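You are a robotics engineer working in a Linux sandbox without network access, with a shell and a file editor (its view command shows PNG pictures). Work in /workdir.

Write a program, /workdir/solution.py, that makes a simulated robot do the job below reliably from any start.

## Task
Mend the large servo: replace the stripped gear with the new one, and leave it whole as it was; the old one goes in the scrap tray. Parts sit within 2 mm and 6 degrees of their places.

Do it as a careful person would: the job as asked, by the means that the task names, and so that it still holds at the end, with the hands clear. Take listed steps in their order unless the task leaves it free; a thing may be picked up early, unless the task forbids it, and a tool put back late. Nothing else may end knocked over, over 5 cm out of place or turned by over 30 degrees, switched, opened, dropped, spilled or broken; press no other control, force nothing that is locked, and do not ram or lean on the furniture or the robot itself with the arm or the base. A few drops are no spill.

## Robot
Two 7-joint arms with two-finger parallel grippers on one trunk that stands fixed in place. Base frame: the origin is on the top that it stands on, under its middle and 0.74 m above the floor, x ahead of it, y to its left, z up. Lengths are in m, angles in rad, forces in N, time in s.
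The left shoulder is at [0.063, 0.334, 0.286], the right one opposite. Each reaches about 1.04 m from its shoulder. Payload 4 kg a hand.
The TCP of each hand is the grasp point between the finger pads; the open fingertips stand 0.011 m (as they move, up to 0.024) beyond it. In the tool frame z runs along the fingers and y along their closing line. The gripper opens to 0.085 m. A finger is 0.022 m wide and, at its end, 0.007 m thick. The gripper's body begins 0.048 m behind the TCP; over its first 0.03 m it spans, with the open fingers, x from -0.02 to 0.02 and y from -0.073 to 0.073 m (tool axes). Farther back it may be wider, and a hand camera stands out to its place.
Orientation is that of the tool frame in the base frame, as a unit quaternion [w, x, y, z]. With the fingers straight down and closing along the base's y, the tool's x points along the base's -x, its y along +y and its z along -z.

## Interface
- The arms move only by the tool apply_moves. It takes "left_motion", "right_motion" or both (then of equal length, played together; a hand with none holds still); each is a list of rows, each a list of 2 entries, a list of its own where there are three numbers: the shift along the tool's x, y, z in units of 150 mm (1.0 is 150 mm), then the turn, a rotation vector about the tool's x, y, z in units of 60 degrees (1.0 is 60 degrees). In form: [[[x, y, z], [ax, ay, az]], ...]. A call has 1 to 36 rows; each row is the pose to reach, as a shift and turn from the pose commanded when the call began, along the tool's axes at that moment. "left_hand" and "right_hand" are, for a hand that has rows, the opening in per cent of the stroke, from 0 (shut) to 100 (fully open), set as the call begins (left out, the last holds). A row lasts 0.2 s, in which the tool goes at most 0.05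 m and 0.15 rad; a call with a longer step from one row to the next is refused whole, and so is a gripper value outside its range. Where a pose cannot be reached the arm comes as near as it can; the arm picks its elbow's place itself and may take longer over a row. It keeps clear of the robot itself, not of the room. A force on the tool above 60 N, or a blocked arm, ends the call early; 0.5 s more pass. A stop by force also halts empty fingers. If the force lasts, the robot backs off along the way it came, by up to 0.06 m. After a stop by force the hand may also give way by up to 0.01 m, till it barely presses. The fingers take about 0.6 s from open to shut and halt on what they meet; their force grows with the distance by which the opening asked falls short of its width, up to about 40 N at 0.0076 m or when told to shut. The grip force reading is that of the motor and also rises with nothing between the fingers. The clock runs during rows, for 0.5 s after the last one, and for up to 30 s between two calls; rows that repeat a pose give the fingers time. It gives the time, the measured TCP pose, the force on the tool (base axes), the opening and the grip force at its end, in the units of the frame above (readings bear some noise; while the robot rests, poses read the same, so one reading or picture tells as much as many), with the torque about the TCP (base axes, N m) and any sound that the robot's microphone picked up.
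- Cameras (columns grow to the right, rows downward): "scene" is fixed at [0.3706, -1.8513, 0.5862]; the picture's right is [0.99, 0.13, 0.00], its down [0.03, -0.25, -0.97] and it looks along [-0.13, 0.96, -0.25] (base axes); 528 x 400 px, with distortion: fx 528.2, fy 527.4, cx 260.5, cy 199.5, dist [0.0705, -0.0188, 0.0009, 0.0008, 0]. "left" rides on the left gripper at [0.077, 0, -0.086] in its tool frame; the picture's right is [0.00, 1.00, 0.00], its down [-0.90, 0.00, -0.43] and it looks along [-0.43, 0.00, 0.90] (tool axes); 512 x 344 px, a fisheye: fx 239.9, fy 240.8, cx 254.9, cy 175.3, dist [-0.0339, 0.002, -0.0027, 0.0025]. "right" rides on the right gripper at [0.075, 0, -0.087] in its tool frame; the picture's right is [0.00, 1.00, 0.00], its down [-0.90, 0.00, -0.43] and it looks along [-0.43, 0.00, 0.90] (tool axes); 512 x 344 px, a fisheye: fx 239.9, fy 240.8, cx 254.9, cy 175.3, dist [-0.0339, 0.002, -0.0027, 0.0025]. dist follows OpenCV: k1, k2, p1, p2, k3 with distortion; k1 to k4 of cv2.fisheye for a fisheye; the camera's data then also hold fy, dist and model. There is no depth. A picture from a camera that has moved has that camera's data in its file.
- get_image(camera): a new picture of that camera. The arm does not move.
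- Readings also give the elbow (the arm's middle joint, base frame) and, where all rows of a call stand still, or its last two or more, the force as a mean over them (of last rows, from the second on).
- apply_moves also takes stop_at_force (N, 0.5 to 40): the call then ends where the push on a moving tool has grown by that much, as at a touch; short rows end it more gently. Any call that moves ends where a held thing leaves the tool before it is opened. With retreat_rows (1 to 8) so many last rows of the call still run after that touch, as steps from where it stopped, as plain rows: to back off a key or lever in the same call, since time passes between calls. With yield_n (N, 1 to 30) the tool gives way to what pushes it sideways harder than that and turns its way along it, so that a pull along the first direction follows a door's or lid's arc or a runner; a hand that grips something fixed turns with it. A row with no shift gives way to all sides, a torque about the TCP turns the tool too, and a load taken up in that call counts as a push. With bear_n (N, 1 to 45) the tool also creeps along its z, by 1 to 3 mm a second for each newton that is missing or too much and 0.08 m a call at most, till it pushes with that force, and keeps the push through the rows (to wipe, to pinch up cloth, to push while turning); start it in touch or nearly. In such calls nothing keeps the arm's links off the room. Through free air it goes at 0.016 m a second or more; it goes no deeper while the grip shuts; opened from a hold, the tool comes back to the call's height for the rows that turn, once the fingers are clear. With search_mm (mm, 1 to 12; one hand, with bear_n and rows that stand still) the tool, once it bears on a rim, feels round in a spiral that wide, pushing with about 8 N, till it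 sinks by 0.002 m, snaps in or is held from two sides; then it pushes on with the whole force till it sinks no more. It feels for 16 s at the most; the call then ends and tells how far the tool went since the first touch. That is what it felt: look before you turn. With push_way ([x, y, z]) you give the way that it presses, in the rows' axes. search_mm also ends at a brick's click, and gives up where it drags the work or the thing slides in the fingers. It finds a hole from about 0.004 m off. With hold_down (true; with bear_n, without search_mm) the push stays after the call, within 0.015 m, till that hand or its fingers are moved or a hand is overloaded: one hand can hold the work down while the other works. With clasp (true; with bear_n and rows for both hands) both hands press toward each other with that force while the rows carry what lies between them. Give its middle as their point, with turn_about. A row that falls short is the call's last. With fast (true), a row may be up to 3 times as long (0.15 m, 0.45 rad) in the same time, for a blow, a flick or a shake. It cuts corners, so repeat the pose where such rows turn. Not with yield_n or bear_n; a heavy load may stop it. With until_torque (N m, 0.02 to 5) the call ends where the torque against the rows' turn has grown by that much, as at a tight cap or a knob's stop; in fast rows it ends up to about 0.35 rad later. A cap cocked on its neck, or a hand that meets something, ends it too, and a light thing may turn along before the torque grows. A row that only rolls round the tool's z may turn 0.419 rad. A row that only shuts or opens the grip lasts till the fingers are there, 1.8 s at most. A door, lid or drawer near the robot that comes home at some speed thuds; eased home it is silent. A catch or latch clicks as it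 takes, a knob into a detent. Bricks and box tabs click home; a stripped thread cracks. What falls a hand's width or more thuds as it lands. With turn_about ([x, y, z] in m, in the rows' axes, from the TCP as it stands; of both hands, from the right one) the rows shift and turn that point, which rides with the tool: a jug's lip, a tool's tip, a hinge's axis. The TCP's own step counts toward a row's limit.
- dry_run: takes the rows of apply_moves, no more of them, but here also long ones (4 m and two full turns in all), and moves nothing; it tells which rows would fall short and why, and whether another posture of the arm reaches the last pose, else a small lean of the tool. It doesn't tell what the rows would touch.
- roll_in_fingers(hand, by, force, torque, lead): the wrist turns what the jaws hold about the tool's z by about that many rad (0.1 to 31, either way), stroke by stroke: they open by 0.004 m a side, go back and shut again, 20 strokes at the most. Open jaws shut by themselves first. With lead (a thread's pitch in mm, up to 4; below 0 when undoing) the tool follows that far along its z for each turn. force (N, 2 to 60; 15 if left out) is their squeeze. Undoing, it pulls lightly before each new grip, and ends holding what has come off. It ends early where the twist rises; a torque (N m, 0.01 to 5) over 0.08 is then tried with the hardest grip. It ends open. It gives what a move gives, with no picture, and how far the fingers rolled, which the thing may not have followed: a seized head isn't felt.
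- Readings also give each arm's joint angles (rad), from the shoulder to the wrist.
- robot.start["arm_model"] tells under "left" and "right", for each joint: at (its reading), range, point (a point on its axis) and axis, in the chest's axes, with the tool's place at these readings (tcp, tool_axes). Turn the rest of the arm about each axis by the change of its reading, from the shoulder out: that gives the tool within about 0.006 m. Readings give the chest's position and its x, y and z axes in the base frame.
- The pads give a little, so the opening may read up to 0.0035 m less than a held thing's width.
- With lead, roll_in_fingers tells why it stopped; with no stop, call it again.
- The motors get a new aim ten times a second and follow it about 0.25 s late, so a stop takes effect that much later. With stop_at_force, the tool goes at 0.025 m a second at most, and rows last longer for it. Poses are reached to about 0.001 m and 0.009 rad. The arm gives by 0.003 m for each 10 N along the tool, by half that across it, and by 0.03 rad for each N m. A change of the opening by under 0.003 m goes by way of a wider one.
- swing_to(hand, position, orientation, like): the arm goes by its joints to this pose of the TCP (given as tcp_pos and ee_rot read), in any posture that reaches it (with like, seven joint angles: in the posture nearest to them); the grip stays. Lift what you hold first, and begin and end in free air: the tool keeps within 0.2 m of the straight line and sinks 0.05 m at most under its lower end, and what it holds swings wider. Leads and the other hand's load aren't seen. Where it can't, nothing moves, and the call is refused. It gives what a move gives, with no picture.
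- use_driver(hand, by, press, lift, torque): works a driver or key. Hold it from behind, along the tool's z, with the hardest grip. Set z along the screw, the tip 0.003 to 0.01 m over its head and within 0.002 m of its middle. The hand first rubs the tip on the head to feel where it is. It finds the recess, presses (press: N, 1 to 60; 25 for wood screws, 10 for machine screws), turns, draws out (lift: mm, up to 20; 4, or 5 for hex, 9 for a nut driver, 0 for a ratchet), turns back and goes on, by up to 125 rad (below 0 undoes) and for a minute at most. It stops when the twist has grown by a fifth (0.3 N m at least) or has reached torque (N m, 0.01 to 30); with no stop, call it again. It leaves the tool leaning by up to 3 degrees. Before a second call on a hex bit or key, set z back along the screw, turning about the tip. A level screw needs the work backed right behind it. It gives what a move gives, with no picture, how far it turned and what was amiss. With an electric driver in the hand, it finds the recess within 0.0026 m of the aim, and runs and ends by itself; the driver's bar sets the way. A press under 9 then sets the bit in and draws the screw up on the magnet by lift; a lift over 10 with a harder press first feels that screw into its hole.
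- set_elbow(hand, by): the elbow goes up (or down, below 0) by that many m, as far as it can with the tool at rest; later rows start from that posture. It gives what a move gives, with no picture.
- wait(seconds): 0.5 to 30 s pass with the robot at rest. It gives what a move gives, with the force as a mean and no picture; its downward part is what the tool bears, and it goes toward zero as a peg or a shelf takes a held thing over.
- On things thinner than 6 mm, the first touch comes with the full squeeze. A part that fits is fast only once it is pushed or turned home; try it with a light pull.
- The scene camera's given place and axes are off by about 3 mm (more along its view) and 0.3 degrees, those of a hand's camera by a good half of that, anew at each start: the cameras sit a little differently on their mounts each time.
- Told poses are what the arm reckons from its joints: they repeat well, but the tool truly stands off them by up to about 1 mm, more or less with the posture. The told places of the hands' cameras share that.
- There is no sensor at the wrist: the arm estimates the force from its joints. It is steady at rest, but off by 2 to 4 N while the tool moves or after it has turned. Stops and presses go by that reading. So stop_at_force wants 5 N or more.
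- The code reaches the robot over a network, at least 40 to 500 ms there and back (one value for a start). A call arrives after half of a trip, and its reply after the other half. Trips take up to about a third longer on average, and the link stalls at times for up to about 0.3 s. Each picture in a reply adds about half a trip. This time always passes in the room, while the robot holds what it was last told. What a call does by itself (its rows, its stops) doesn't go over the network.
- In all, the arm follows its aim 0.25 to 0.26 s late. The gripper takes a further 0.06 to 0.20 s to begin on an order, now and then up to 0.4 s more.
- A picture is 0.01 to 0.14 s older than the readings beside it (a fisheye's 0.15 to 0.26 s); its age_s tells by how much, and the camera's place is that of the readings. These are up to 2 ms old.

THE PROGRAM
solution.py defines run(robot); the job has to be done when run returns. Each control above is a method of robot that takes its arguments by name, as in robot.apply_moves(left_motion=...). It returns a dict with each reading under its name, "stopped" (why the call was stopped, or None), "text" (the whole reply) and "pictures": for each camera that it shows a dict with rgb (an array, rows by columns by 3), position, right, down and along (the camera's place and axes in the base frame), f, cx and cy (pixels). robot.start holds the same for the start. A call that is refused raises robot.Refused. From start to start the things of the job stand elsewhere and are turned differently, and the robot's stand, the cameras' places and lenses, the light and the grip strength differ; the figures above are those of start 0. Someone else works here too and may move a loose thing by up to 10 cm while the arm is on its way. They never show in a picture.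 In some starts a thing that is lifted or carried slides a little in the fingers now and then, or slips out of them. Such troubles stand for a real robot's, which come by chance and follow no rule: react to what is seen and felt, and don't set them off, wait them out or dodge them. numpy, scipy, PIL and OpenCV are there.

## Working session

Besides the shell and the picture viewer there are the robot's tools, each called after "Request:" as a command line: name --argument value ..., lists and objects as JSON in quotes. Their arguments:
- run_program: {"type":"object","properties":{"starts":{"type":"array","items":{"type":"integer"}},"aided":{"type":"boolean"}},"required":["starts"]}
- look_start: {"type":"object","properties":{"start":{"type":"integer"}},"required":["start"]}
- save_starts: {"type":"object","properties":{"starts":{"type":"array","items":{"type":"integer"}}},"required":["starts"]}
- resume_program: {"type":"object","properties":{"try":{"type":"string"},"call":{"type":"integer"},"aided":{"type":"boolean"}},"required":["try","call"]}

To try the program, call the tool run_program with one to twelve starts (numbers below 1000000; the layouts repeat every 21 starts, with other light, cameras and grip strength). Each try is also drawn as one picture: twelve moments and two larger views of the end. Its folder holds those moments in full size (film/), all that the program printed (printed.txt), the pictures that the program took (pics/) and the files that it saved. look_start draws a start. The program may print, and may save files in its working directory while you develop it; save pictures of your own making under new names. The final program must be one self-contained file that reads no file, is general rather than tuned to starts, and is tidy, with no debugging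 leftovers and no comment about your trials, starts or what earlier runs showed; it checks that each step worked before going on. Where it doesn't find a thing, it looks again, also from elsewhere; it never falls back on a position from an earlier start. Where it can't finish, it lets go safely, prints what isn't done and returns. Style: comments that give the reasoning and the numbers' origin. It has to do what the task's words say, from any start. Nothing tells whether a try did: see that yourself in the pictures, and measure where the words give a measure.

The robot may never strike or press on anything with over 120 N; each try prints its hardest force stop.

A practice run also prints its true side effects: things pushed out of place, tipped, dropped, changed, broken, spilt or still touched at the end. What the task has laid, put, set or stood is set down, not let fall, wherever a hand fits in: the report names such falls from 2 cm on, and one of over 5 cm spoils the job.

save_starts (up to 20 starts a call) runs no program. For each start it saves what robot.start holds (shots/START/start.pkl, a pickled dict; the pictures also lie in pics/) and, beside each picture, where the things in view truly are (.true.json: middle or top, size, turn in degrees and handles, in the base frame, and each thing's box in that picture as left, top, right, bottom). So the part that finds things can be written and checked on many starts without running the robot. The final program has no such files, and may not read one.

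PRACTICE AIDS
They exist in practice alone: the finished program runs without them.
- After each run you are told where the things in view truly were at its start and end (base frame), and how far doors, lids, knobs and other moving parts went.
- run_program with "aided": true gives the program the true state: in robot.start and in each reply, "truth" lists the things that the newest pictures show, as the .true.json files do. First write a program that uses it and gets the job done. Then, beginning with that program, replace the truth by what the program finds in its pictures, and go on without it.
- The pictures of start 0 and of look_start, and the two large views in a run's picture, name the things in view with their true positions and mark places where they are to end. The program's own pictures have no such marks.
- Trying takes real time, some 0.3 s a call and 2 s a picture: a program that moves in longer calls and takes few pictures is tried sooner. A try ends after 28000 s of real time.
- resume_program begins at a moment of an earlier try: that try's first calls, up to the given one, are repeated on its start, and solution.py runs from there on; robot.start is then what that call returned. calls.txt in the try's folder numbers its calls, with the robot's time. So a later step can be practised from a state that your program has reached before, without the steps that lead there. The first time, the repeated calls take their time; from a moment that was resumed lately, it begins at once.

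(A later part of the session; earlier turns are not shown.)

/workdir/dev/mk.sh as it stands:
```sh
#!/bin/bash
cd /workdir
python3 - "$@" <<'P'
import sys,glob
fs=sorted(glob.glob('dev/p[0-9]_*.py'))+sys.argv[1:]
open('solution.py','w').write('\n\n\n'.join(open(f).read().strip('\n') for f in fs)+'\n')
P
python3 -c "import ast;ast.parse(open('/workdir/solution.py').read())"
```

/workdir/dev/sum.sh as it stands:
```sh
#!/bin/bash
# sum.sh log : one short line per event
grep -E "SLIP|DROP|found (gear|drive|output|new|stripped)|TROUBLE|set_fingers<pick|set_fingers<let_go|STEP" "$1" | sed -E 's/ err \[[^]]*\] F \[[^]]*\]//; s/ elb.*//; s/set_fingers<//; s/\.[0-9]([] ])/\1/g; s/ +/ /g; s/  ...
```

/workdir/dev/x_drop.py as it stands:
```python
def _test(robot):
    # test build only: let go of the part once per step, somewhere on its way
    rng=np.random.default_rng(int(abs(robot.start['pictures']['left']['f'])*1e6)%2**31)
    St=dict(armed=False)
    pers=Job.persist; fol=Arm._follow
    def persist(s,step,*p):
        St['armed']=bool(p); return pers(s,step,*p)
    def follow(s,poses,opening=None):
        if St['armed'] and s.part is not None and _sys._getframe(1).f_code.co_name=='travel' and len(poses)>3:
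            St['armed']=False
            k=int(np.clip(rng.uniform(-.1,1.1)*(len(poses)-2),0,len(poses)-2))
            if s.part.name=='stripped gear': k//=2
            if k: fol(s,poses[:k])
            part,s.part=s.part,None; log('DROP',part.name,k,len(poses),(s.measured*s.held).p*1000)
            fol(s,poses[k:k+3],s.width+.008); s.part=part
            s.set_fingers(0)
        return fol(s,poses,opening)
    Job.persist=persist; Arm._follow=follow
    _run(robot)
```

```bash
cd /workdir && bash dev/sum.sh /tmp/fake/63/log.txt 130 | sed -n '16,26p'; bash dev/sum.sh /tmp/fake/53/log.txt 130 | grep -A8 SLIP; bash dev/sum.sh /tmp/fake/40/log.txt 130 | grep -A20 SLIP
```

```text
[112 168s] l pick<take 3 [175 -95 32] yaw 21 tilt 135 w 8.0
[118 181s] l let_go<lay_down 3 [220. -20. 40] yaw -68 tilt 180 w 18.0
[133 197s] found output gear [220 -20. 0. ] yaw -8 tilt 0 TRUE [0.22, -0.02, 0] z yaw 40 tilt 0
[133 197s] STEP scrap stripped gear cpu 25
[141 210s] l pick<take 3 [ 123 -231 85] yaw 75 tilt 170 w 10.5
[148 222s] l let_go<lay_down 3 [ 263 -110 37] yaw 45 tilt 169 w 20.5
[156 231s] STEP mount new gear cpu 26
[162 239s] l pick<take 3 [ 63 -221 37] yaw 13 tilt 157 w 19.2
[163 240s] l pick<take 3 [ 63 -221 37] yaw 13 tilt 157 w 30.0
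[163 240s] TROUBLE the fingers shut to 19 mm, which isn't the new gear
[179 260s] found new gear [ 74. -230 0. ] yaw -0 tilt 0 TRUE [0.074, -0.231, 0] z yaw 180 tilt 0
[154 218s] !! SLIP output gear [160 -94 33] 179.99999914622634
[155 220s] TROUBLE the output gear slipped out of the fingers
[171 238s] found output gear [161 -95 34. ] yaw -171 tilt 175 TRUE [0.161, -0.095, 0.034] z yaw 93 tilt 180
[178 248s] r pick<take 3 [167 -88 43] yaw 49 tilt 136 w 24.3
[185 263s] r let_go<lay_down 3 [280 273 17] yaw 19 tilt 120 w 34.3
[200 280s] found output gear [313 273. 19. ] yaw 14 tilt 116 TRUE [0.292, 0.277, 0.012] z yaw 108 tilt 90
[206 287s] r pick<take 3 [306 282 35. ] yaw 138 tilt 162 w 31.0
[207 288s] r pick<take 3 [306 282 35. ] yaw 138 tilt 162 w 44.2
[207 288s] TROUBLE the fingers shut to 31 mm, which isn't the output gear
[142 201s] !! SLIP gear cover [231 223 25] 176.6335393366146
[143 203s] TROUBLE the gear cover slipped out of the fingers
[158 218s] found gear cover [231 223 26. ] yaw 112 tilt 176 TRUE [0.232, 0.223, 0.025] z yaw -68 tilt 177
[166 232s] r pick<take 3 [223 219 33] yaw -158 tilt 137 w 68.8
[173 247s] r let_go<lay_down 3 [281. 292 25] yaw 22 tilt 120 w 78.8
[188 265s] found gear cover [311 305 18] yaw -64 tilt 90 TRUE [0.29, 0.295, 0.018] z yaw 115 tilt 90
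[194 271s] r pick<take 3 [297 299. 38] yaw -154 tilt 154 w 68.1
[201 286s] r let_go<lay_down 3 [222 231 23] yaw 25 tilt 128 w 78.1
[215 302s] found gear cover [240. 240 26. ] yaw -65 tilt 176 TRUE [0.24, 0.241, 0.025] z yaw -65 tilt 177
[221 309s] r pick<take 3 [232 236 33] yaw -155 tilt 137 w 68.8
[228 324s] r let_go<lay_down 3 [301 291 25. ] yaw 24 tilt 120 w 78.8
[244 343s] found gear cover [310 294 18] yaw 118 tilt 90 TRUE [0.31, 0.295, 0.018] z yaw 118 tilt 90
[251 352s] r pick<take 3 [320 300 36] yaw 28 tilt 180 w 68.0
[257 363s] r let_go<lay_down 3 [228 214. 34. ] yaw 28 tilt 135 w 78.0
[271 378s] found gear cover [230. 214 18] yaw 118 tilt 90 TRUE [0.23, 0.215, 0.018] z yaw 118 tilt 90
[278 388s] r pick<take 3 [243 222 38] yaw 28 tilt 154 w 68.2
[284 400s] r let_go<lay_down 3 [262. 310 15] yaw 28 tilt 115 w 78.2
[300 419s] found gear cover [280 320 0. ] yaw 118 tilt 0 TRUE [0.28, 0.32, 0] z yaw 118 tilt 0
[308 432s] r pick<mount 3 [280. 320 31. ] yaw -61 tilt 180 w 36.0
[316 448s] r let_go<mount 3 [177. 80. 80.] yaw 90 tilt 180 w 46.0
[317 450s] STEP mount drive wheel cpu 51
```

```bash
cd /workdir && bash dev/mk.sh dev/x_debug.py dev/x_drop.py
```

```text
(no output)
```

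Request:
run_program --starts '[6993,6994,6995,6996,6999,7001,7004,7005,7008,7009,7011,7013]' --aided true

```text
start 6993: the program ran to its end; ended at 1035 s after 549 calls; force stops 0; side effects: none; picture: runs/040_start6993/film.png
truly, at the start (base frame, m): new gear middle [0.071, -0.227, 0.012], turned 65.0 degrees; gear cover middle [0.123, -0.23, 0.062], turned 90.0 degrees; drive wheel middle [0.123, -0.214, 0.086], turned 90.0 degrees; scrap top [0.262, -0.112, 0.004], turned 114.0 degrees; puzzle piece middle [0.223, -0.621, 0.009], turned 3.0 degrees; scrap tray middle [0.262, -0.112, 0.012], turned 114.0 degrees; puzzle piece middle [0.223, -0.718, 0.009], turned 179.0 degrees; gear holder middle [0.214, -0.41, 0.011], turned 84.0 degrees; puzzle piece middle [0.223, -0.815, 0.009], turned 87.0 degrees
truly, at the end (base frame, m): gear cover middle [0.123, -0.23, 0.062], turned 90.0 degrees; drive wheel middle [0.123, -0.214, 0.086], turned 73.0 degrees; stripped gear middle [0.262, -0.112, 0.012], turned 103.0 degrees; scrap top [0.262, -0.112, 0.004], turned 114.0 degrees; puzzle piece middle [0.223, -0.718, 0.009], turned 179.0 degrees; puzzle piece middle [0.083, -0.718, 0.009], turned -1.0 degrees; puzzle piece middle [0.223, -0.621, 0.009], turned 3.0 degrees; small dish middle [0.073, -0.62, 0.011], turned 90.0 degrees; puzzle piece middle [0.223, -0.815, 0.009], turned 87.0 degrees; puzzle piece middle [0.083, -0.815, 0.009], turned 92.0 degrees; gear holder middle [0.214, -0.41, 0.011], turned 84.0 degrees
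Trying again: the drive wheel slipped out of the fingers.
Trying again: the gear cover slipped out of the fingers.
Trying again: the output gear slipped out of the fingers.
Trying again: the stripped gear slipped out of the fingers.
Trying again: the new gear slipped out of the fingers.
Trying again: the fingers shut to 3.2 mm, which isn't the new gear.
Trying again: the output gear slipped out of the fingers.
Trying again: the gear cover slipped out of the fingers.
Trying again: the drive wheel slipped out of the fingers.
The servo is mended, and the stripped gear lies in the scrap tray.

start 6994: the program ran to its end; ended at 600 s after 374 calls; force stops 0; side effects: sv worn was dropped, not set down; picture: runs/040_start6994/film.png
truly, at the start (base frame, m): new gear middle [0.161, 0.321, 0.008], turned 45.0 degrees; gear cover middle [0.177, 0.03, 0.062], turned -90.0 degrees; drive wheel middle [0.177, 0.014, 0.086], turned -90.0 degrees; scrap top [0.275, -0.013, 0.004], turned 92.0 degrees; leaflet middle [0.504, 0.002, 0.133], turned -94.0 degrees; scrap tray middle [0.275, -0.013, 0.012], turned 92.0 degrees; trackball ball middle [0.238, -0.247, 0.025], turned 179.0 degrees; small dish middle [0.238, -0.247, 0.011], turned -84.0 degrees; small dish middle [0.227, 0.42, 0.011], turned -90.0 degrees; gear holder middle [0.121, 0.147, 0.011], turned -121.0 degrees
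truly, at the end (base frame, m): new gear middle [0.177, 0.033, 0.06], turned 81.0 degrees; gear cover middle [0.177, 0.03, 0.062], turned -90.0 degrees; drive wheel middle [0.177, 0.014, 0.086], turned -134.0 degrees; stripped gear middle [0.255, 0.015, 0.012], turned -89.0 degrees; scrap top [0.275, -0.013, 0.004], turned 93.0 degrees; position card middle [0.466, -0.435, 0.124], turned -90.0 degrees; puzzle piece middle [0.217, 0.615, 0.009], turned -88.0 degrees; puzzle piece middle [0.077, 0.615, 0.009], turned -93.0 degrees; puzzle piece middle [0.217, 0.518, 0.009], turned 179.0 degrees; puzzle piece middle [0.077, 0.518, 0.009], turned -1.0 degrees; puzzle piece middle [0.077, 0.421, 0.009], turned -177.0 degrees; small dish middle [0.227, 0.42, 0.011], turned -90.0 degrees; trackball ball middle [0.238, -0.247, 0.025], turned 179.0 degrees; small dish middle [0.238, -0.247, 0.011], turned -84.0 degrees
Trying again: the drive wheel slipped out of the fingers.
Trying again: the gear cover slipped out of the fingers.
Trying again: the output gear slipped out of the fingers.
Trying again: the stripped gear slipped out of the fingers.
Trying again: the new gear slipped out of the fingers.
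Trying again: the output gear slipped out of the fingers.
Trying again: the gear cover slipped out of the fingers.
Trying again: the drive wheel slipped out of the fingers.
The servo is mended, and the stripped gear lies in the scrap tray.

start 6995: the program ran to its end; ended at 719 s after 477 calls; force stops 0; side effects: none; picture: runs/040_start6995/film.png
truly, at the start (base frame, m): new gear middle [0.266, 0.554, 0.008], turned -84.0 degrees; gear cover middle [0.173, 0.52, 0.062], turned 90.0 degrees; drive wheel middle [0.173, 0.536, 0.086], turned 90.0 degrees; scrap top [0.093, 0.598, 0.004], turned 62.0 degrees; puzzle piece middle [0.273, 0.032, 0.009], turned 179.0 degrees; trackball ball middle [0.099, 0.749, 0.025], turned 16.0 degrees; puzzle piece middle [0.273, -0.065, 0.009], turned 87.0 degrees; puzzle piece middle [0.273, 0.129, 0.009], turned 3.0 degrees; scrap tray middle [0.093, 0.598, 0.012], turned 62.0 degrees; small dish middle [0.099, 0.749, 0.011], turned 113.0 degrees; puzzle piece middle [0.133, 0.032, 0.009], turned -1.0 degrees; puzzle piece middle [0.133, -0.065, 0.009], turned 92.0 degrees; small dish middle [0.123, 0.13, 0.011], turned 90.0 degrees; leaflet middle [-0.119, 0.442, 0.133], turned 84.0 degrees
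truly, at the end (base frame, m): gear cover middle [0.173, 0.52, 0.062], turned 90.0 degrees; drive wheel middle [0.173, 0.536, 0.086], turned -66.0 degrees; stripped gear middle [0.093, 0.599, 0.012], turned 6.0 degrees; scrap top [0.093, 0.598, 0.004], turned 62.0 degrees; trackball ball middle [0.099, 0.749, 0.025], turned 16.0 degrees; small dish middle [0.099, 0.749, 0.011], turned 113.0 degrees; scrap tray middle [0.093, 0.598, 0.012], turned 62.0 degrees; leaflet middle [-0.119, 0.442, 0.133], turned 84.0 degrees; puzzle piece middle [0.273, -0.065, 0.009], turned 87.0 degrees
Trying again: the drive wheel slipped out of the fingers.
Trying again: the gear cover slipped out of the fingers.
Trying again: the output gear slipped out of the fingers.
Trying again: the stripped gear slipped out of the fingers.
Trying again: the new gear slipped out of the fingers.
Trying again: the fingers shut to 3.2 mm, which isn't the new gear.
Trying again: the output gear slipped out of the fingers.
Trying again: the gear cover slipped out of the fingers.
Trying again: the drive wheel slipped out of the fingers.
The servo is mended, and the stripped gear lies in the scrap tray.

start 6996: the program ran to its end; ended at 1069 s after 678 calls; force stops 0; side effects: none; picture: runs/040_start6996/film.png
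truly, at the start (base frame, m): new gear middle [0.119, 0.22, 0.02], turned -101.0 degrees; gear cover middle [0.177, 0.03, 0.062], turned -90.0 degrees; drive wheel middle [0.177, 0.014, 0.086], turned -90.0 degrees; scrap top [0.067, -0.151, 0.004], turned -92.0 degrees; leaflet middle [0.461, 0.106, 0.133], turned -91.0 degrees; trackball ball middle [0.246, -0.151, 0.025], turned 167.0 degrees; small dish middle [0.246, -0.151, 0.011], turned -96.0 degrees; position card middle [0.466, -0.435, 0.124], turned -90.0 degrees; small dish middle [0.227, 0.42, 0.011], turned -90.0 degrees
truly, at the end (base frame, m): new gear middle [0.177, 0.033, 0.06], turned 2.0 degrees; gear cover middle [0.177, 0.03, 0.062], turned -90.0 degrees; drive wheel middle [0.177, 0.015, 0.086], turned 113.0 degrees; stripped gear middle [0.068, -0.133, 0.012], turned 170.0 degrees; scrap top [0.067, -0.151, 0.004], turned -92.0 degrees; position card middle [0.466, -0.435, 0.124], turned -90.0 degrees; puzzle piece middle [0.217, 0.615, 0.009], turned -88.0 degrees; puzzle piece middle [0.077, 0.615, 0.009], turned -93.0 degrees; puzzle piece middle [0.217, 0.518, 0.009], turned 179.0 degrees; puzzle piece middle [0.077, 0.518, 0.009], turned -1.0 degrees; puzzle piece middle [0.077, 0.421, 0.009], turned -177.0 degrees; small dish middle [0.227, 0.42, 0.011], turned -90.0 degrees
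Trying again: the drive wheel slipped out of the fingers.
Trying again: the gear cover slipped out of the fingers.
Trying again: the fingers shut to 40.0 mm, which isn't the gear cover.
Trying again: the fingers shut to 39.1 mm, which isn't the gear cover.
Trying again: the output gear slipped out of the fingers.
Trying again: the stripped gear slipped out of the fingers.
Trying again: the new gear slipped out of the fingers.
Trying again: the output gear slipped out of the fingers.
Trying again: the gear cover slipped out of the fingers.
Trying again: the drive wheel slipped out of the fingers.
The servo is mended, and the stripped gear lies in the scrap tray.

start 6999: the program ran to its end; ended at 843 s after 524 calls; force stops 0; side effects: none; picture: runs/040_start6999/film.png
truly, at the start (base frame, m): new gear middle [0.095, -0.154, 0.008], turned 88.0 degrees; gear cover middle [0.123, -0.23, 0.062], turned 90.0 degrees; drive wheel middle [0.123, -0.214, 0.086], turned 90.0 degrees; scrap top [0.135, -0.009, 0.004], turned 65.0 degrees; puzzle piece middle [0.223, -0.621, 0.009], turned 3.0 degrees; gear holder middle [0.248, -0.42, 0.011], turned 130.0 degrees; puzzle piece middle [0.223, -0.718, 0.009], turned 179.0 degrees
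truly, at the end (base frame, m): new gear middle [0.097, -0.19, 0.02], turned -4.0 degrees; output gear middle [0.279, -0.16, 0.017], turned 140.0 degrees; gear cover middle [0.238, -0.221, 0.013], turned 150.0 degrees; drive wheel middle [0.221, -0.142, 0.008], turned -21.0 degrees; stripped gear middle [0.134, -0.01, 0.012], turned 25.0 degrees; scrap top [0.135, -0.009, 0.004], turned 65.0 degrees; puzzle piece middle [0.223, -0.718, 0.009], turned 179.0 degrees; puzzle piece middle [0.083, -0.718, 0.009], turned -1.0 degrees; puzzle piece middle [0.223, -0.621, 0.009], turned 3.0 degrees; small dish middle [0.073, -0.62, 0.011], turned 90.0 degrees; puzzle piece middle [0.223, -0.815, 0.009], turned 87.0 degrees; puzzle piece middle [0.083, -0.815, 0.009], turned 92.0 degrees; gear holder middle [0.248, -0.42, 0.011], turned 130.0 degrees
Trying again: the drive wheel slipped out of the fingers.
Trying again: the drive wheel is no longer where it was.
Trying again: the gear cover slipped out of the fingers.
Trying again: the output gear slipped out of the fingers.
Trying again: the stripped gear slipped out of the fingers.
Trying again: the new gear slipped out of the fingers.
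Not done: fitting the new gear (the new gear is nowhere to be seen).
Not done: fitting the output gear.
Not done: fitting the gear cover.
Not done: fitting the drive wheel.
Not done: pressing all home.
Not done: looking the servo over.
Not done: putting the stripped gear in the tray.

start 7001: the program ran to its end; ended at 1284 s after 707 calls; force stops 0; side effects: none; picture: runs/040_start7001/film.png
truly, at the start (base frame, m): new gear middle [0.204, 0.071, 0.008], turned -47.0 degrees; gear cover middle [0.127, 0.03, 0.062], turned -90.0 degrees; drive wheel middle [0.127, 0.014, 0.086], turned -90.0 degrees; scrap top [0.11, -0.124, 0.004], turned -65.0 degrees; leaflet middle [0.446, 0.055, 0.133], turned -92.0 degrees; trackball ball middle [0.28, -0.053, 0.025], turned 150.0 degrees; small dish middle [0.28, -0.053, 0.011], turned -113.0 degrees; position card middle [0.416, -0.435, 0.124], turned -90.0 degrees; scrap tray middle [0.11, -0.124, 0.012], turned -65.0 degrees; gear holder middle [0.13, 0.189, 0.011], turned -104.0 degrees
truly, at the end (base frame, m): new gear middle [0.127, 0.033, 0.06], turned -145.0 degrees; gear cover middle [0.127, 0.03, 0.062], turned -90.0 degrees; drive wheel middle [0.127, 0.015, 0.086], turned -152.0 degrees; stripped gear middle [0.111, -0.124, 0.012], turned -149.0 degrees; scrap top [0.11, -0.124, 0.004], turned -65.0 degrees; position card middle [0.416, -0.435, 0.124], turned -90.0 degrees; puzzle piece middle [0.167, 0.615, 0.009], turned -88.0 degrees; puzzle piece middle [0.027, 0.615, 0.009], turned -93.0 degrees; puzzle piece middle [0.167, 0.518, 0.009], turned 179.0 degrees; puzzle piece middle [0.027, 0.518, 0.009], turned -1.0 degrees; small dish middle [0.177, 0.42, 0.011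], turned -90.0 degrees; puzzle piece middle [0.027, 0.421, 0.009], turned -177.0 degrees
Trying again: the drive wheel slipped out of the fingers.
Trying again: the gear cover slipped out of the fingers.
Trying again: the gear cover slipped out of the fingers.
Trying again: the output gear slipped out of the fingers.
Trying again: the stripped gear slipped out of the fingers.
Trying again: the stripped gear is no longer where it was.
Trying again: the new gear slipped out of the fingers.
Trying again: the fingers shut to 3.1 mm, which isn't the new gear.
Trying again: the output gear slipped out of the fingers.
Trying again: the gear cover slipped out of the fingers.
Trying again: the drive wheel slipped out of the fingers.
The servo is mended, and the stripped gear lies in the scrap tray.

start 7004: the program ran to its end; ended at 1098 s after 636 calls; force stops 0; side effects: none; picture: runs/040_start7004/film.png
truly, at the start (base frame, m): new gear middle [0.124, 0.007, 0.011], turned 0.0 degrees; gear cover middle [0.177, 0.03, 0.062], turned -90.0 degrees; drive wheel middle [0.177, 0.014, 0.086], turned -90.0 degrees; scrap top [0.274, 0.076, 0.004], turned -76.0 degrees; leaflet middle [0.449, 0.009, 0.133], turned -89.0 degrees; trackball ball middle [0.24, -0.15, 0.025], turned -177.0 degrees; small dish middle [0.24, -0.15, 0.011], turned -80.0 degrees; scrap tray middle [0.274, 0.076, 0.012], turned -76.0 degrees; small dish middle [0.227, 0.42, 0.011], turned -90.0 degrees; position card middle [0.466, -0.435, 0.124], turned -90.0 degrees
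truly, at the end (base frame, m): gear cover middle [0.177, 0.03, 0.062], turned -90.0 degrees; drive wheel middle [0.177, 0.014, 0.086], turned -164.0 degrees; stripped gear middle [0.287, 0.081, 0.012], turned -66.0 degrees; scrap top [0.279, 0.088, 0.004], turned -81.0 degrees; position card middle [0.466, -0.435, 0.124], turned -90.0 degrees; puzzle piece middle [0.217, 0.615, 0.009], turned -88.0 degrees; puzzle piece middle [0.077, 0.615, 0.009], turned -93.0 degrees; puzzle piece middle [0.217, 0.518, 0.009], turned 179.0 degrees; puzzle piece middle [0.077, 0.518, 0.009], turned -1.0 degrees; puzzle piece middle [0.077, 0.421, 0.009], turned -177.0 degrees; small dish middle [0.227, 0.42, 0.011], turned -90.0 degrees
Trying again: the drive wheel slipped out of the fingers.
Trying again: the drive wheel is no longer where it was.
Trying again: the gear cover slipped out of the fingers.
Trying again: the gear cover slipped out of the fingers.
Trying again: the output gear slipped out of the fingers.
Trying again: the stripped gear slipped out of the fingers.
Trying again: the stripped gear slipped out of the fingers.
Trying again: the new gear slipped out of the fingers.
Trying again: the fingers shut to 3.2 mm, which isn't the new gear.
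Trying again: the output gear slipped out of the fingers.
Trying again: the gear cover slipped out of the fingers.
Trying again: the drive wheel slipped out of the fingers.
The servo is mended, and the stripped gear lies in the scrap tray.

start 7005: the program ran to its end; ended at 1207 s after 702 calls; force stops 0; side effects: none; picture: runs/040_start7005/film.png
truly, at the start (base frame, m): new gear middle [0.056, 0.134, 0.014], turned 162.0 degrees; gear cover middle [0.127, 0.08, 0.062], turned -90.0 degrees; drive wheel middle [0.127, 0.064, 0.086], turned -90.0 degrees; scrap top [0.144, -0.131, 0.004], turned -71.0 degrees; leaflet middle [0.366, 0.165, 0.133], turned -82.0 degrees; trackball ball middle [0.261, -0.119, 0.025], turned 173.0 degrees; small dish middle [0.261, -0.119, 0.011], turned -91.0 degrees; scrap tray middle [0.144, -0.131, 0.012], turned -71.0 degrees; small dish middle [0.177, 0.47, 0.011], turned -90.0 degrees
truly, at the end (base frame, m): gear cover middle [0.127, 0.08, 0.062], turned -90.0 degrees; drive wheel middle [0.127, 0.065, 0.086], turned -159.0 degrees; stripped gear middle [0.151, -0.124, 0.012], turned -151.0 degrees; scrap top [0.144, -0.131, 0.004], turned -71.0 degrees; position card middle [0.416, -0.385, 0.124], turned -90.0 degrees; puzzle piece middle [0.167, 0.665, 0.009], turned -88.0 degrees; puzzle piece middle [0.167, 0.568, 0.009], turned 179.0 degrees; puzzle piece middle [0.027, 0.665, 0.009], turned -93.0 degrees; puzzle piece middle [0.027, 0.568, 0.009], turned -1.0 degrees; small dish middle [0.177, 0.47, 0.011], turned -90.0 degrees; puzzle piece middle [0.027, 0.471, 0.009], turned -177.0 degrees
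Trying again: the drive wheel slipped out of the fingers.
Trying again: the gear cover slipped out of the fingers.
Trying again: there is no free place for the gear cover.
Trying again: the gear cover slipped out of the fingers.
Trying again: the gear cover slipped out of the fingers.
Trying again: the output gear slipped out of the fingers.
Trying again: the stripped gear slipped out of the fingers.
Trying again: the new gear slipped out of the fingers.
Trying again: the output gear is no longer where it was.
Trying again: the output gear slipped out of the fingers.
Trying again: the gear cover slipped out of the fingers.
Trying again: the drive wheel slipped out of the fingers.
The servo is mended, and the stripped gear lies in the scrap tray.

start 7008: the program ran to its end; ended at 2178 s after 1462 calls; force stops 0; side effects: sv output on the floor; picture: runs/040_start7008/film.png
truly, at the start (base frame, m): new gear middle [0.221, -0.402, 0.008], turned -168.0 degrees; gear cover middle [0.123, -0.23, 0.062], turned 90.0 degrees; drive wheel middle [0.123, -0.214, 0.086], turned 90.0 degrees; scrap top [0.225, -0.061, 0.004], turned 88.0 degrees; puzzle piece middle [0.223, -0.621, 0.009], turned 3.0 degrees; gear holder middle [0.218, -0.289, 0.011], turned 66.0 degrees; scrap tray middle [0.225, -0.061, 0.012], turned 88.0 degrees
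truly, at the end (base frame, m): new gear middle [0.123, -0.233, 0.06], turned -149.0 degrees; gear cover middle [0.18, 0.059, 0.013], turned -176.0 degrees; drive wheel middle [0.212, -0.193, 0.01], turned 112.0 degrees; stripped gear middle [0.228, -0.066, 0.012], turned -100.0 degrees; scrap top [0.225, -0.061, 0.004], turned 88.0 degrees; puzzle piece middle [0.223, -0.718, 0.009], turned 179.0 degrees; puzzle piece middle [0.083, -0.718, 0.009], turned -1.0 degrees; puzzle piece middle [0.223, -0.621, 0.009], turned 3.0 degrees; small dish middle [0.073, -0.62, 0.011], turned 90.0 degrees; puzzle piece middle [0.223, -0.815, 0.009], turned 87.0 degrees; puzzle piece middle [0.083, -0.815, 0.009], turned 92.0 degrees
Trying again: the drive wheel slipped out of the fingers.
Trying again: the gear cover slipped out of the fingers.
Trying again: the output gear slipped out of the fingers.
Trying again: the stripped gear slipped out of the fingers.
Trying again: the new gear slipped out of the fingers.
Trying again: the output gear is no longer where it was.
Trying again: the output gear slipped out of the fingers.
Trying again: the output gear is no longer where it was.
Trying again: the fingers shut to 0.0 mm, which isn't the output gear.
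Trying again: the output gear is no longer where it was.
Trying again: the fingers shut to 0.0 mm, which isn't the output gear.
Trying again: the fingers shut to 0.0 mm, which isn't the output gear.
Trying again: the fingers shut to 0.0 mm, which isn't the output gear.
Trying again: the output gear is no longer where it was.
Trying again: the fingers shut to 0.0 mm, which isn't the output gear.
Trying again: the output gear is no longer where it was.
Trying again: the fingers shut to 0.0 mm, which isn't the output gear.
Trying again: the output gear is no longer where it was.
Trying again: the output gear is no longer where it was.
Trying again: the fingers shut to 0.0 mm, which isn't the output gear.
Trying again: the output gear is no longer where it was.
Trying again: the output gear is no longer where it was.
Trying again: the output gear is no longer where it was.
Not done: fitting the output gear (the output gear is nowhere to be seen).
Not done: fitting the gear cover.
Not done: fitting the drive wheel.
Not done: pressing all home.
Not done: looking the servo over.
Not done: putting the stripped gear in the tray.

start 7009: the program ran to its end; ended at 1516 s after 806 calls; force stops 1, the hardest at 62 N; side effects: none; picture: runs/040_start7009/film.png
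truly, at the start (base frame, m): new gear middle [0.167, 0.16, 0.008], turned 30.0 degrees; gear cover middle [0.127, 0.03, 0.062], turned -90.0 degrees; drive wheel middle [0.127, 0.014, 0.086], turned -90.0 degrees; scrap top [0.122, -0.209, 0.004], turned -81.0 degrees; leaflet middle [0.424, 0.043, 0.133], turned -85.0 degrees; trackball ball middle [0.25, -0.225, 0.025], turned -173.0 degrees; small dish middle [0.25, -0.225, 0.011], turned -77.0 degrees; position card middle [0.416, -0.435, 0.124], turned -90.0 degrees
truly, at the end (base frame, m): gear cover middle [0.127, 0.03, 0.062], turned -90.0 degrees; drive wheel middle [0.127, 0.014, 0.086], turned -11.0 degrees; scrap top [0.122, -0.209, 0.004], turned -81.0 degrees; position card middle [0.416, -0.435, 0.124], turned -90.0 degrees; puzzle piece middle [0.167, 0.615, 0.009], turned -88.0 degrees; puzzle piece middle [0.027, 0.615, 0.009], turned -93.0 degrees; puzzle piece middle [0.167, 0.518, 0.009], turned 179.0 degrees; puzzle piece middle [0.027, 0.518, 0.009], turned -1.0 degrees; small dish middle [0.177, 0.42, 0.011], turned -90.0 degrees; puzzle piece middle [0.027, 0.421, 0.009], turned -177.0 degrees; trackball ball middle [0.25, -0.225, 0.025], turned -173.0 degrees; small dish middle [0.25, -0.225, 0.011], turned -77.0 degrees
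Trying again: the drive wheel slipped out of the fingers.
Trying again: the gear cover slipped out of the fingers.
Trying again: the output gear slipped out of the fingers.
Trying again: the stripped gear slipped out of the fingers.
Trying again: the new gear slipped out of the fingers.
Trying again: the output gear is no longer where it was.
Trying again: the output gear slipped out of the fingers.
Trying again: the gear cover slipped out of the fingers.
Trying again: the drive wheel slipped out of the fingers.
Trying again: a move was cut short (stopped in row 8 (right hand): the force on the tool passed its limit at 62 N (the readings are from after the stop); the commanded pose is now the measured one).
Not done: putting the stripped gear in the tray (the stripped gear is nowhere to be seen).

start 7011: the program ran to its end; ended at 1074 s after 571 calls; force stops 0; side effects: none; picture: runs/040_start7011/film.png
truly, at the start (base frame, m): new gear middle [0.223, 0.136, 0.02], turned 96.0 degrees; gear cover middle [0.177, 0.03, 0.062], turned -90.0 degrees; drive wheel middle [0.177, 0.014, 0.086], turned -90.0 degrees; scrap top [0.077, -0.162, 0.004], turned -83.0 degrees; leaflet middle [0.49, 0.097, 0.133], turned -88.0 degrees; trackball ball middle [0.205, -0.116, 0.025], turned 163.0 degrees; position card middle [0.466, -0.435, 0.124], turned -90.0 degrees; small dish middle [0.205, -0.116, 0.011], turned -100.0 degrees; gear holder middle [0.221, 0.185, 0.011], turned -57.0 degrees; scrap tray middle [0.077, -0.162, 0.012], turned -83.0 degrees
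truly, at the end (base frame, m): new gear middle [0.177, 0.033, 0.06], turned 164.0 degrees; gear cover middle [0.177, 0.03, 0.062], turned -90.0 degrees; drive wheel middle [0.177, 0.015, 0.086], turned 15.0 degrees; stripped gear middle [0.077, -0.16, 0.012], turned 110.0 degrees; scrap top [0.077, -0.162, 0.004], turned -83.0 degrees; position card middle [0.466, -0.435, 0.124], turned -90.0 degrees; puzzle piece middle [0.217, 0.615, 0.009], turned -88.0 degrees; puzzle piece middle [0.077, 0.615, 0.009], turned -93.0 degrees; puzzle piece middle [0.217, 0.518, 0.009], turned 179.0 degrees; puzzle piece middle [0.077, 0.518, 0.009], turned -1.0 degrees; puzzle piece middle [0.077, 0.421, 0.009], turned -177.0 degrees; small dish middle [0.227, 0.42, 0.011], turned -90.0 degrees
Trying again: the drive wheel slipped out of the fingers.
Trying again: the gear cover slipped out of the fingers.
Trying again: the output gear slipped out of the fingers.
Trying again: the stripped gear slipped out of the fingers.
Trying again: the new gear slipped out of the fingers.
Trying again: the fingers shut to 0.0 mm, which isn't the output gear.
Trying again: the output gear slipped out of the fingers.
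Trying again: the gear cover slipped out of the fingers.
Trying again: the drive wheel slipped out of the fingers.
The servo is mended, and the stripped gear lies in the scrap tray.

start 7013: the program ran to its end; ended at 701 s after 429 calls; force stops 0; side effects: none; picture: runs/040_start7013/film.png
truly, at the start (base frame, m): new gear middle [0.123, -0.041, 0.008], turned 69.0 degrees; gear cover middle [0.177, 0.03, 0.062], turned -90.0 degrees; drive wheel middle [0.177, 0.014, 0.086], turned -90.0 degrees; scrap top [0.061, -0.151, 0.004], turned -97.0 degrees; leaflet middle [0.435, 0.141, 0.133], turned -79.0 degrees; position card middle [0.466, -0.435, 0.124], turned -90.0 degrees; trackball ball middle [0.203, -0.267, 0.025], turned 134.0 degrees; small dish middle [0.203, -0.267, 0.011], turned -129.0 degrees
truly, at the end (base frame, m): new gear middle [0.177, 0.033, 0.06], turned -58.0 degrees; gear cover middle [0.177, 0.03, 0.062], turned -90.0 degrees; drive wheel middle [0.177, 0.015, 0.086], turned 29.0 degrees; stripped gear middle [0.069, -0.144, 0.012], turned -62.0 degrees; scrap top [0.061, -0.151, 0.004], turned -97.0 degrees; position card middle [0.466, -0.435, 0.124], turned -90.0 degrees; puzzle piece middle [0.217, 0.615, 0.009], turned -88.0 degrees; puzzle piece middle [0.077, 0.615, 0.009], turned -93.0 degrees; puzzle piece middle [0.217, 0.518, 0.009], turned 179.0 degrees; puzzle piece middle [0.077, 0.518, 0.009], turned -1.0 degrees; puzzle piece middle [0.077, 0.421, 0.009], turned -177.0 degrees; small dish middle [0.227, 0.42, 0.011], turned -90.0 degrees; trackball ball middle [0.203, -0.267, 0.025], turned 134.0 degrees; small dish middle [0.203, -0.267, 0.011], turned -129.0 degrees
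Trying again: the drive wheel slipped out of the fingers.
Trying again: the gear cover slipped out of the fingers.
Trying again: the output gear slipped out of the fingers.
Trying again: the stripped gear slipped out of the fingers.
Trying again: the new gear slipped out of the fingers.
Trying again: the fingers shut to 3.2 mm, which isn't the new gear.
Trying again: the output gear slipped out of the fingers.
Trying again: the gear cover slipped out of the fingers.
Trying again: the drive wheel slipped out of the fingers.
The servo is mended, and the stripped gear lies in the scrap tray.
```

```bash
cd /workdir && bash dev/mk.sh
bash dev/sum.sh runs/040_start7008/log.txt 170 | sed -n '/STEP mount output/,$p' | head -24; echo; grep -B2 -A1 "62 N" runs/040_start7009/log.txt | cut -c1-230; bash dev/sum.sh runs/040_start7009/log.txt 170 | sed -n '/STEP scrap/,$p' | head -6; grep "best_fit stripped" runs/040_start7009/log.txt | cut -c1-200 | head; echo; bash dev/sum.sh runs/040_start6999/log.txt 170 | sed -n '/STEP mount new/,$p' | head -6; grep "best_fit new" runs/040_start6999/log.txt | cut -c1-200; grep -l "stripped gear slipped" runs/0[23]*/printed.txt
```

```text
[325 537s] STEP mount output gear cpu 76
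[329 542s] TROUBLE the output gear is no longer where it was
[353 573s] found output gear [ 322 -232 15] yaw -13 tilt 112 TRUE [0.328, -0.247, 0.009] z [-0.008, 0.027] yaw 24 tilt 113
[359 589s] l follow<pick 3 [ 320 -244. 32] yaw -61 tilt 162 w 24.4
[360 592s] TROUBLE the output gear slipped out of the fingers
[449 694s] found output gear [ 128 -566 124] yaw 150 tilt 39 None
[453 707s] TROUBLE the output gear is no longer where it was
[484 735s] found output gear [ 76 -568 89] yaw 134 tilt 62 None
[490 750s] l follow<pick 3 [ 98 -556 109] yaw -132 tilt 119 w 0.0
[491 752s] l follow<pick 3 [ 98 -557 109] yaw -132 tilt 119 w 44.7
[491 752s] TROUBLE the fingers shut to 0 mm, which isn't the output gear
[537 818s] found output gear [ 130 -561 165] yaw 131 tilt 47 None
[540 827s] TROUBLE the output gear is no longer where it was
[570 851s] found output gear [ 74 -570 89] yaw 135 tilt 60 None
[576 863s] l follow<pick 3 [ 93 -557 110] yaw -131 tilt 119 w 0.0
[577 864s] l follow<pick 3 [ 93 -557 110] yaw -131 tilt 119 w 44.7
[577 864s] TROUBLE the fingers shut to 0 mm, which isn't the output gear
[590 873s] found output gear [ 135 -549 181] yaw 126 tilt 160 None
[600 896s] r follow<pick 3 [ 139 -560 192] yaw -70 tilt 137 w 0.0
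[601 898s] r follow<pick 3 [ 139 -560 192] yaw -70 tilt 137 w 44.7
[601 898s] TROUBLE the fingers shut to 0 mm, which isn't the output gear
[664 986s] found output gear [ 120 -563 123] yaw 125 tilt 174 None
[672 1003s] l follow<pick 3 [ 123 -548 126] yaw -123 tilt 111 w 0.0
[673 1004s] l follow<pick 3 [ 123 -548 125] yaw -123 tilt 111 w 44.7

[628 1166s]     r follow<travel<look_at 11 [ 396.9 -221.9  275.3] yaw -44.7 tilt 172.9 err [-0.4  0.6  0.3] F [2.  0.5 1. ] w 85.0 elb 21 q 0.15 0.48 -0.21 1.21 -0.84
[629 1169s]     r follow<travel<look_at 11 [ 516.  -175.   248.9] yaw -69.5 tilt 174.7 err [0. 0. 0.] F [-1.5  0.4 10.3] w 76.2 elb 61 q 0.47 0.55 -0.35 1.25 -1.22 stopped in row 8 (right hand): the force on the tool passed its li
[629 1169s] TROUBLE a move was cut short (stopped in row 8 (right hand): the force on the tool passed its limit at 62 N (the readings are from after the stop); the commanded pose is now the measured one) | ['stops so far: 1, the h
[630 1169s]   roundabout 5 0.1s [  48.2   11.8   24.9 -148.4    9.2    0.9] [  26.8   46.9   15.5 -130.3    0.    -0. ]
--
[639 1185s]     r follow<travel<look_at 11 [289.8  54.9  94.6] yaw 52.6 tilt 180.0 err [-0.2 -0.1 -0.4] F [ 1.9  0.  -0.4] w 85.0 elb 23 q 0.60 -0.10 0.08 0.75 -0.19
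[640 1189s]     r follow<travel<look_at 15 [290.   55.2  94.4] yaw 149.9 tilt 179.8 err [-0.   0.2 -0.6] F [-1.7 -1.3 -0.8] w 85.0 elb 104 q 0.68 -0.57 0.48 0.82 1.15
[641 1191s]    set_elbow [0.902, 0.604, -0.185, 1.799, 0.152, 0.749, 1.449] [0.2899, 0.0553, 0.0944] ['stops so far: 1, the hardest at 62 N']
[642 1191s]   look 123 right
--
[654 1213s]     r follow<travel<look_at 11 [264.9 224.4  95.1] yaw -14.9 tilt 179.7 err [-0.1 -0.6  0.1] F [ 3.1 -0.3  0. ] w 85.0 elb 80 q 0.90 0.53 -0.46 1.11 -1.17
[655 1216s]     r follow<travel<look_at 8 [264.8 224.9  94.7] yaw -59.7 tilt 179.5 err [-0.2 -0.1 -0.3] F [ 1.1  0.  -0.3] w 85.0 elb 113 q 0.94 0.72 -0.62 1.16 -1.85
[656 1217s]    set_elbow [1.375, 0.869, 0.326, 1.243, -0.288, 1.075, -2.07] [0.2651, 0.2248, 0.0954] ['stops so far: 1, the hardest at 62 N']
[657 1217s]   look 127 right
--
[671 1242s]   look 131 right
[673 1246s]     r follow<travel<look_at 14 [244.7 179.9  95. ] yaw -150.0 tilt 179.5 err [-0.3 -0.1  0. ] F [-4.5 -3.1 -2. ] w 85.0 elb 151 q 0.92 -0.81 0.70 1.09 1.93
[674 1249s]    set_elbow [1.171, 0.761, -0.08, 1.449, 0.061, 0.934, 2.398] [0.2446, 0.1802, 0.0952] ['stops so far: 1, the hardest at 62 N']
[675 1249s]   look 132 right
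[677 1253s]     r follow<travel<look_at 11 [245.1 179.1  94.8] yaw 127.4 tilt 179.7 err [ 0.1 -0.9 -0.2] F [-0.7 -1.1  0. ] w 85.0 elb 44 q 0.77 0.30 -0.26 0.95 1.21
[678 1256s]     r follow<travel<look_at 11 [244.9 179.6  95.3] yaw 44.8 tilt 179.5 err [-0.1 -0.4  0.3] F [1.8 0.5 0.4] w 85.0 elb 109 q 0.83 0.67 -0.56 1.03 -0.01
[679 1258s]    set_elbow [1.281, 0.756, 0.108, 1.454, -0.098, 0.934, -0.358] [0.2454, 0.1796, 0.0952] ['stops so far: 1, the hardest at 62 N']
[680 1260s]     r follow<travel<look_at 8 [245.  180.1  95.1] yaw -0.0 tilt 179.8 err [-0.   0.1  0.1] F [ 2.2 -0.1 -0.3] w 85.0 elb 45 q 0.77 0.31 -0.26 0.96 -1.02
--
[704 1306s]     r follow<travel<look_at 11 [-30.3 181.4 169.1] yaw 82.7 tilt 172.3 err [-1.3  0.1 -0.2] F [ 1.7 -0.9 -0.2] w 85.0 elb 37 q 0.58 -0.21 0.01 0.93 -0.28
[705 1309s]     r follow<travel<look_at 11 [-32.8 178.3 135.9] yaw 150.0 tilt 165.5 err [-0.7  0.  -0.1] F [-2.1 -0.6 -0.4] w 85.0 elb 98 q 0.66 -0.56 0.19 0.74 0.79
[706 1311s]    set_elbow [1.524, 0.586, -0.147, 1.688, -0.192, 0.74, 1.11] [-0.0329, 0.1784, 0.1362] ['stops so far: 1, the hardest at 62 N']
[707 1311s]   look 139 right
--
[714 1324s]   look 141 right
[716 1328s]     r follow<travel<look_at 14 [248.9 150.1  94.6] yaw -60.0 tilt 179.7 err [-1.1  0.1 -0.4] F [ 1.9  0.6 -0.7] w 85.0 elb 165 q 0.87 0.94 -0.77 1.09 -1.62
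[717 1330s]    set_elbow [1.468, 0.737, 0.461, 1.571, -0.387, 0.922, -1.922] [0.2498, 0.1497, 0.0948] ['stops so far: 1, the hardest at 62 N']
[718 1330s]   look 142 right
--
[731 1359s]     l follow<travel<look_at 11 [  30.2 -179.4  293.1] yaw -169.4 tilt 164.5 err [ 0.1  0.1 -0.4] F [ 3.  -3.2 -2.7] w 85.0 elb 76 q 0.39 -0.67 0.33 1.03 1.04
[732 1362s]     l follow<travel<look_at 12 [   3.3 -245.2  299.9] yaw 120.0 tilt 165.5 err [-0.2  0.5 -0.8] F [ 5.4 -9.2 -4.7] w 85.0 elb 115 q 0.64 -0.83 0.69 1.36 2.06
[733 1364s]    set_elbow [1.655, 0.524, -0.175, 1.218, 0.274, 1.229, 2.321] [0.0035, -0.2452, 0.3003] ['stops so far: 1, the hardest at 62 N']
[734 1364s]   look 144 left
--
[748 1398s]     r follow<travel<look_at 11 [ -13.2 -128.6  135.2] yaw 107.7 tilt 155.7 err [ 0.7 -0.2 -0.5] F [-0.8 -0.5 -0.3] w 85.0 elb 83 q 0.30 -0.82 -0.33 0.61 0.73
[749 1401s]     r follow<travel<look_at 12 [  13.7 -139.6  175.1] yaw 180.0 tilt 145.6 err [0.8 0.4 0. ] F [-4.  -2.1 -0.4] w 85.0 elb 172 q 0.48 -1.30 -0.16 0.78 1.97
[750 1403s]    set_elbow [0.492, 0.206, -0.552, 2.428, -0.515, 0.925, 2.485] [0.0134, -0.1402, 0.1748] ['stops so far: 1, the hardest at 62 N']
[751 1403s]   look 147 right
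--
[775 1460s]     l follow<travel<go_home 17 [154.5 675.8 321.6] yaw 74.7 tilt 179.8 err [ 1.5 -2.   1.6] F [-0.6 -0.1 -0.2] w 85.0 elb 89 q 0.24 1.32 -0.24 1.37 0.31
[776 1461s]     l follow<travel<go_home 2 [153.1 677.8 320.5] yaw 75.2 tilt 179.6 err [ 0.1 -0.   0.5] F [-2.   0.4 -0.4] w 85.0 elb 94 q 0.26 1.32 -0.25 1.38 0.31
[777 1462s]    set_elbow [-0.368, 0.204, 1.148, 1.7, -0.183, 1.363, 0.236] [0.1531, 0.6777, 0.3206] ['stops so far: 1, the hardest at 62 N']
[778 1462s]   cross True right [ 371.6 -509.9  320. ] [ 40.  215.6 257.6]
[150 268s] STEP scrap stripped gear cpu 37
[164 300s] l follow<pick 3 [126 33 84. ] yaw -105 tilt 179 w 10.2
[167 305s] DROP stripped gear 4 11 [129 -25 89]
[169 308s] TROUBLE the stripped gear slipped out of the fingers
[358 688s] TROUBLE the stripped gear is nowhere to be seen
[358 688s] STEP mount new gear cpu 79
[189 348s]   best_fit stripped gear [ 221.9 -219.7   17.2] yaw 18.9 tilt 130.4 match 0.28 TRUE [0.127, -0.024, 0.016] z [-0.002, 0.035] yaw -2.0 tilt 122
[201 370s]   best_fit stripped gear [339.5  23.9  10.5] yaw 25.2 tilt 74.2 match 0.56 TRUE [0.127, -0.024, 0.016] z [-0.002, 0.035] yaw -2.0 tilt 122
[215 397s]   best_fit stripped gear [ 336.1 -243.1    6.1] yaw -8.5 tilt 26.3 match 0.67 TRUE [0.127, -0.024, 0.016] z [-0.002, 0.035] yaw -2.0 tilt 122
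[291 551s]   best_fit stripped gear [160. 165.   0.] yaw 0.0 tilt 0.0 match 0.00 TRUE [0.127, -0.024, 0.016] z [-0.002, 0.035] yaw -2.0 tilt 122
[302 571s]   best_fit stripped gear [ 355.3 -162.3    8.6] yaw 10.6 tilt 47.0 match 0.62 TRUE [0.127, -0.024, 0.016] z [-0.002, 0.035] yaw -2.0 tilt 122
[316 601s]   best_fit stripped gear [ 350.5 -104.4    6.1] yaw 138.3 tilt 44.1 match 0.52 TRUE [0.127, -0.024, 0.016] z [-0.002, 0.035] yaw -2.0 tilt 122
[330 630s]   best_fit stripped gear [ 345.1 -161.2   13. ] yaw 138.8 tilt 92.2 match 0.57 TRUE [0.127, -0.024, 0.016] z [-0.002, 0.035] yaw -2.0 tilt 122
[345 662s]   best_fit stripped gear [321.6 236.   12.5] yaw -179.3 tilt 64.0 match 0.49 TRUE [0.127, -0.024, 0.016] z [-0.002, 0.035] yaw -2.0 tilt 122
[358 688s]   best_fit stripped gear [346.1 -88.9  18.6] yaw 90.1 tilt 32.8 match 0.53 TRUE [0.127, -0.024, 0.016] z [-0.002, 0.035] yaw -2.0 tilt 122
[625 1156s]   best_fit stripped gear [335.1  78.4   7.2] yaw -4.1 tilt 47.5 match 0.54 TRUE [0.127, -0.024, 0.016] z [-0.002, 0.035] yaw -2.0 tilt 122

[350 562s] STEP mount new gear cpu 87
[356 571s] l follow<pick 3 [ 96 -156 33] yaw -60 tilt 169 w 10.4
[358 575s] DROP new gear 1 11 [ 99 -161 66]
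[360 578s] TROUBLE the new gear slipped out of the fingers
[522 834s] TROUBLE the new gear is nowhere to be seen
[522 834s] STEP clear_away cpu 152
[46 73s]   best_fit new gear [  96.2 -154.6   -0.9] yaw -135.8 tilt 4.0 match 0.90 TRUE [0.095, -0.154, 0.008] z [0.0, 0.016] yaw 88.0 tilt 0
[378 601s]   best_fit new gear [ 102.2 -182.9   20.5] yaw 91.0 tilt 70.8 match 0.17 TRUE [0.097, -0.19, 0.02] z [0.004, 0.035] yaw -4.0 tilt 90
[387 615s]   best_fit new gear [-81.  -77.    7.6] yaw 90.4 tilt 33.8 match 0.56 TRUE [0.097, -0.19, 0.02] z [0.004, 0.035] yaw -4.0 tilt 90
[418 686s]   best_fit new gear [-83.8 -75.3   6.5] yaw -0.4 tilt 35.9 match 0.61 TRUE [0.097, -0.19, 0.02] z [0.004, 0.035] yaw -4.0 tilt 90
[434 717s]   best_fit new gear [353.2 -79.9  10.9] yaw 2.0 tilt 93.5 match 0.38 TRUE [0.097, -0.19, 0.02] z [0.004, 0.035] yaw -4.0 tilt 90
[445 735s]   best_fit new gear [   8.5 -125.5   25.1] yaw -66.4 tilt 45.1 match 0.57 TRUE [0.097, -0.19, 0.02] z [0.004, 0.035] yaw -4.0 tilt 90
[467 766s]   best_fit new gear [  98.  -183.3   21. ] yaw 16.0 tilt 81.2 match 0.28 TRUE [0.097, -0.19, 0.02] z [0.004, 0.035] yaw -4.0 tilt 90
[500 809s]   best_fit new gear [ 121.2 -300.2   11.4] yaw 128.3 tilt 79.4 match 0.08 TRUE [0.097, -0.19, 0.02] z [0.004, 0.035] yaw -4.0 tilt 90
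runs/020_start168/printed.txt
runs/020_start170/printed.txt
runs/020_start173/printed.txt
runs/020_start178/printed.txt
runs/020_start180/printed.txt
runs/020_start184/printed.txt
runs/020_start187/printed.txt
```

```bash
cd /workdir && grep -E "^\[62[3-8] " runs/040_start7009/log.txt | cut -c1-170; cat dev/vv.py; cat dev/mapchk.py; grep -E "look [0-9]+" runs/040_start7009/log.txt | awk '{print $1,$4}' | tr -d '[' | sed -n '28,50p' | tr '\n' ';'; echo; grep -E "look [0-9]+" runs/040_start6999/log.txt | awk '{print $1,$4}' | tr -d '[' | awk '$1>355 && $1<470' | tr '\n' ';'
```

```text
[624 1156s]     r follow<travel<look_at 14 [264.2 109.7  95. ] yaw 0.0 tilt 179.8 err [-0.8 -0.3  0. ] F [ 2.5 -0.5  0.6] w 85.0 elb 9 q 0.65 0.10 -0.08 0.82 -1.07
[625 1156s]   look 120 right
[625 1156s]   best_fit stripped gear [335.1  78.4   7.2] yaw -4.1 tilt 47.5 match 0.54 TRUE [0.127, -0.024, 0.016] z [-0.002, 0.035] yaw -2.0 tilt 122
[626 1156s]   roundabout 8 0.2s [  48.5   40.8    9.5 -113.4    0.    -0. ] [  45.6   13.     9.2 -125.    21.7   12.5]
[627 1163s]     r follow<travel<look_at 11 [320.   50.  222.8] yaw -35.5 tilt 172.5 err [-1.   0.7 -0.3] F [ 2.5 -0.5  1. ] w 85.0 elb 21 q 0.37 0.25 -0.22 1.00 -1.37
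[628 1166s]     r follow<travel<look_at 11 [ 396.9 -221.9  275.3] yaw -44.7 tilt 172.9 err [-0.4  0.6  0.3] F [2.  0.5 1. ] w 85.0 elb 21 q 0.15 0.48 -0.21 1.21 -0.84
# vv.py run views name [half] [sc]: crops round a true thing (or whole views with name '-')
import sys; A=sys.argv[1:]
exec(open('/workdir/dev/off.py').read())
V=load(glob.glob(f'/workdir/runs/{A[0]}*/views.pkl')[-1] if not A[0].startswith('/') else A[0]+'/views.pkl'); idx=eval(f'np.r_[{A[1]}]'); ims=[]
for i in idx:
    v=mkview(V[i])
    if A[2]=='-': im=cv2.resize(v.picture['rgb'],None,fx=float(A[3]),fy=float(A[3]),interpolation=cv2.INTER_AREA)
    else:
        c=next((t['centre'] for P in V[i::-1]+V[i:] for t in P['truth'] or [] if t['name']==A[2]),None) if A[2][0].isalpha() else eval(A[2])
        im=crop(v,c,half=int(A[3]),sc=float(A[4]))
    im=im.copy(); cv2.putText(im,str(i),(3,14),0,.5,(255,255,0),1); ims.append(im)
cols=max(1,1300//ims[0].shape[1]); ims+=[0*ims[0]]*(-len(ims)%cols)
save('/tmp/v.png',ims,cols)
exec(open('/workdir/dev/off.py').read())
import json
from PIL import Image
run=sys.argv[1]
V=load(run+'/views.pkl'); B=Bench([]); maps=[]
for i,P in enumerate(V):
    P['bare']=B.bare_points(); v=mkview(P); B.carve(v)
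    if i in(1,2,5,len(V)-1): maps.append(B.carved.copy())
T={}
for P in V: T.update({t['name']:t for t in P.get('truth') or []})
for n in('position card','leaflet'): print({k:v for k,v in T[n].items() if k!='box'})
ims=[]
for m in maps:
    im=cv2.applyColorMap((m/TALLEST*255).astype(np.uint8),cv2.COLORMAP_JET)[...,::-1]
    im=cv2.resize(np.ascontiguousarray(im),None,fx=3,fy=3,interpolation=cv2.INTER_NEAREST)
    for n in('position card','leaflet'):
        t=T[n]; s=t['size']; c=Pose(t['centre'],turn_z(np.radians(t['yaw']))).apply(np.array([[a*s[0]/2,b*s[1]/2,0] for a,b in((1,1),(1,-1),(-1,-1),(-1,1))]))
        r,cc=cells_under(c); cv2.polylines(im,[np.c_[cc,r]*3+1],True,(255,255,255),1)
    ims.append(im[3*60:3*160,3*50:3*270])
a=np.vstack([np.hstack(ims[:2]),np.hstack(ims[2:])])
if len(sys.argv)>2:
    f=np.hstack([np.array(Image.open(f).convert('RGB').crop((270,210,402,300)).resize((660,450),Image.LANCZOS)) for f in sys.argv[2:]]); a=np.vstack([a,f])
Image.fromarray(a).save('dev/chk_map.png')
125 27;128 28;140 29;143 30;146 31;150 32;161 33;178 34;182 35;185 36;189 37;192 38;196 39;201 40;205 41;209 42;215 43;218 44;227 45;230 46;233 47;243 48;247 49;
364 70;369 71;375 72;378 73;381 74;384 75;387 76;391 77;399 78;418 79;427 80;430 81;434 82;437 83;440 84;445 85;448 86;452 87;457 88;460 89;463 90;467 91;
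```

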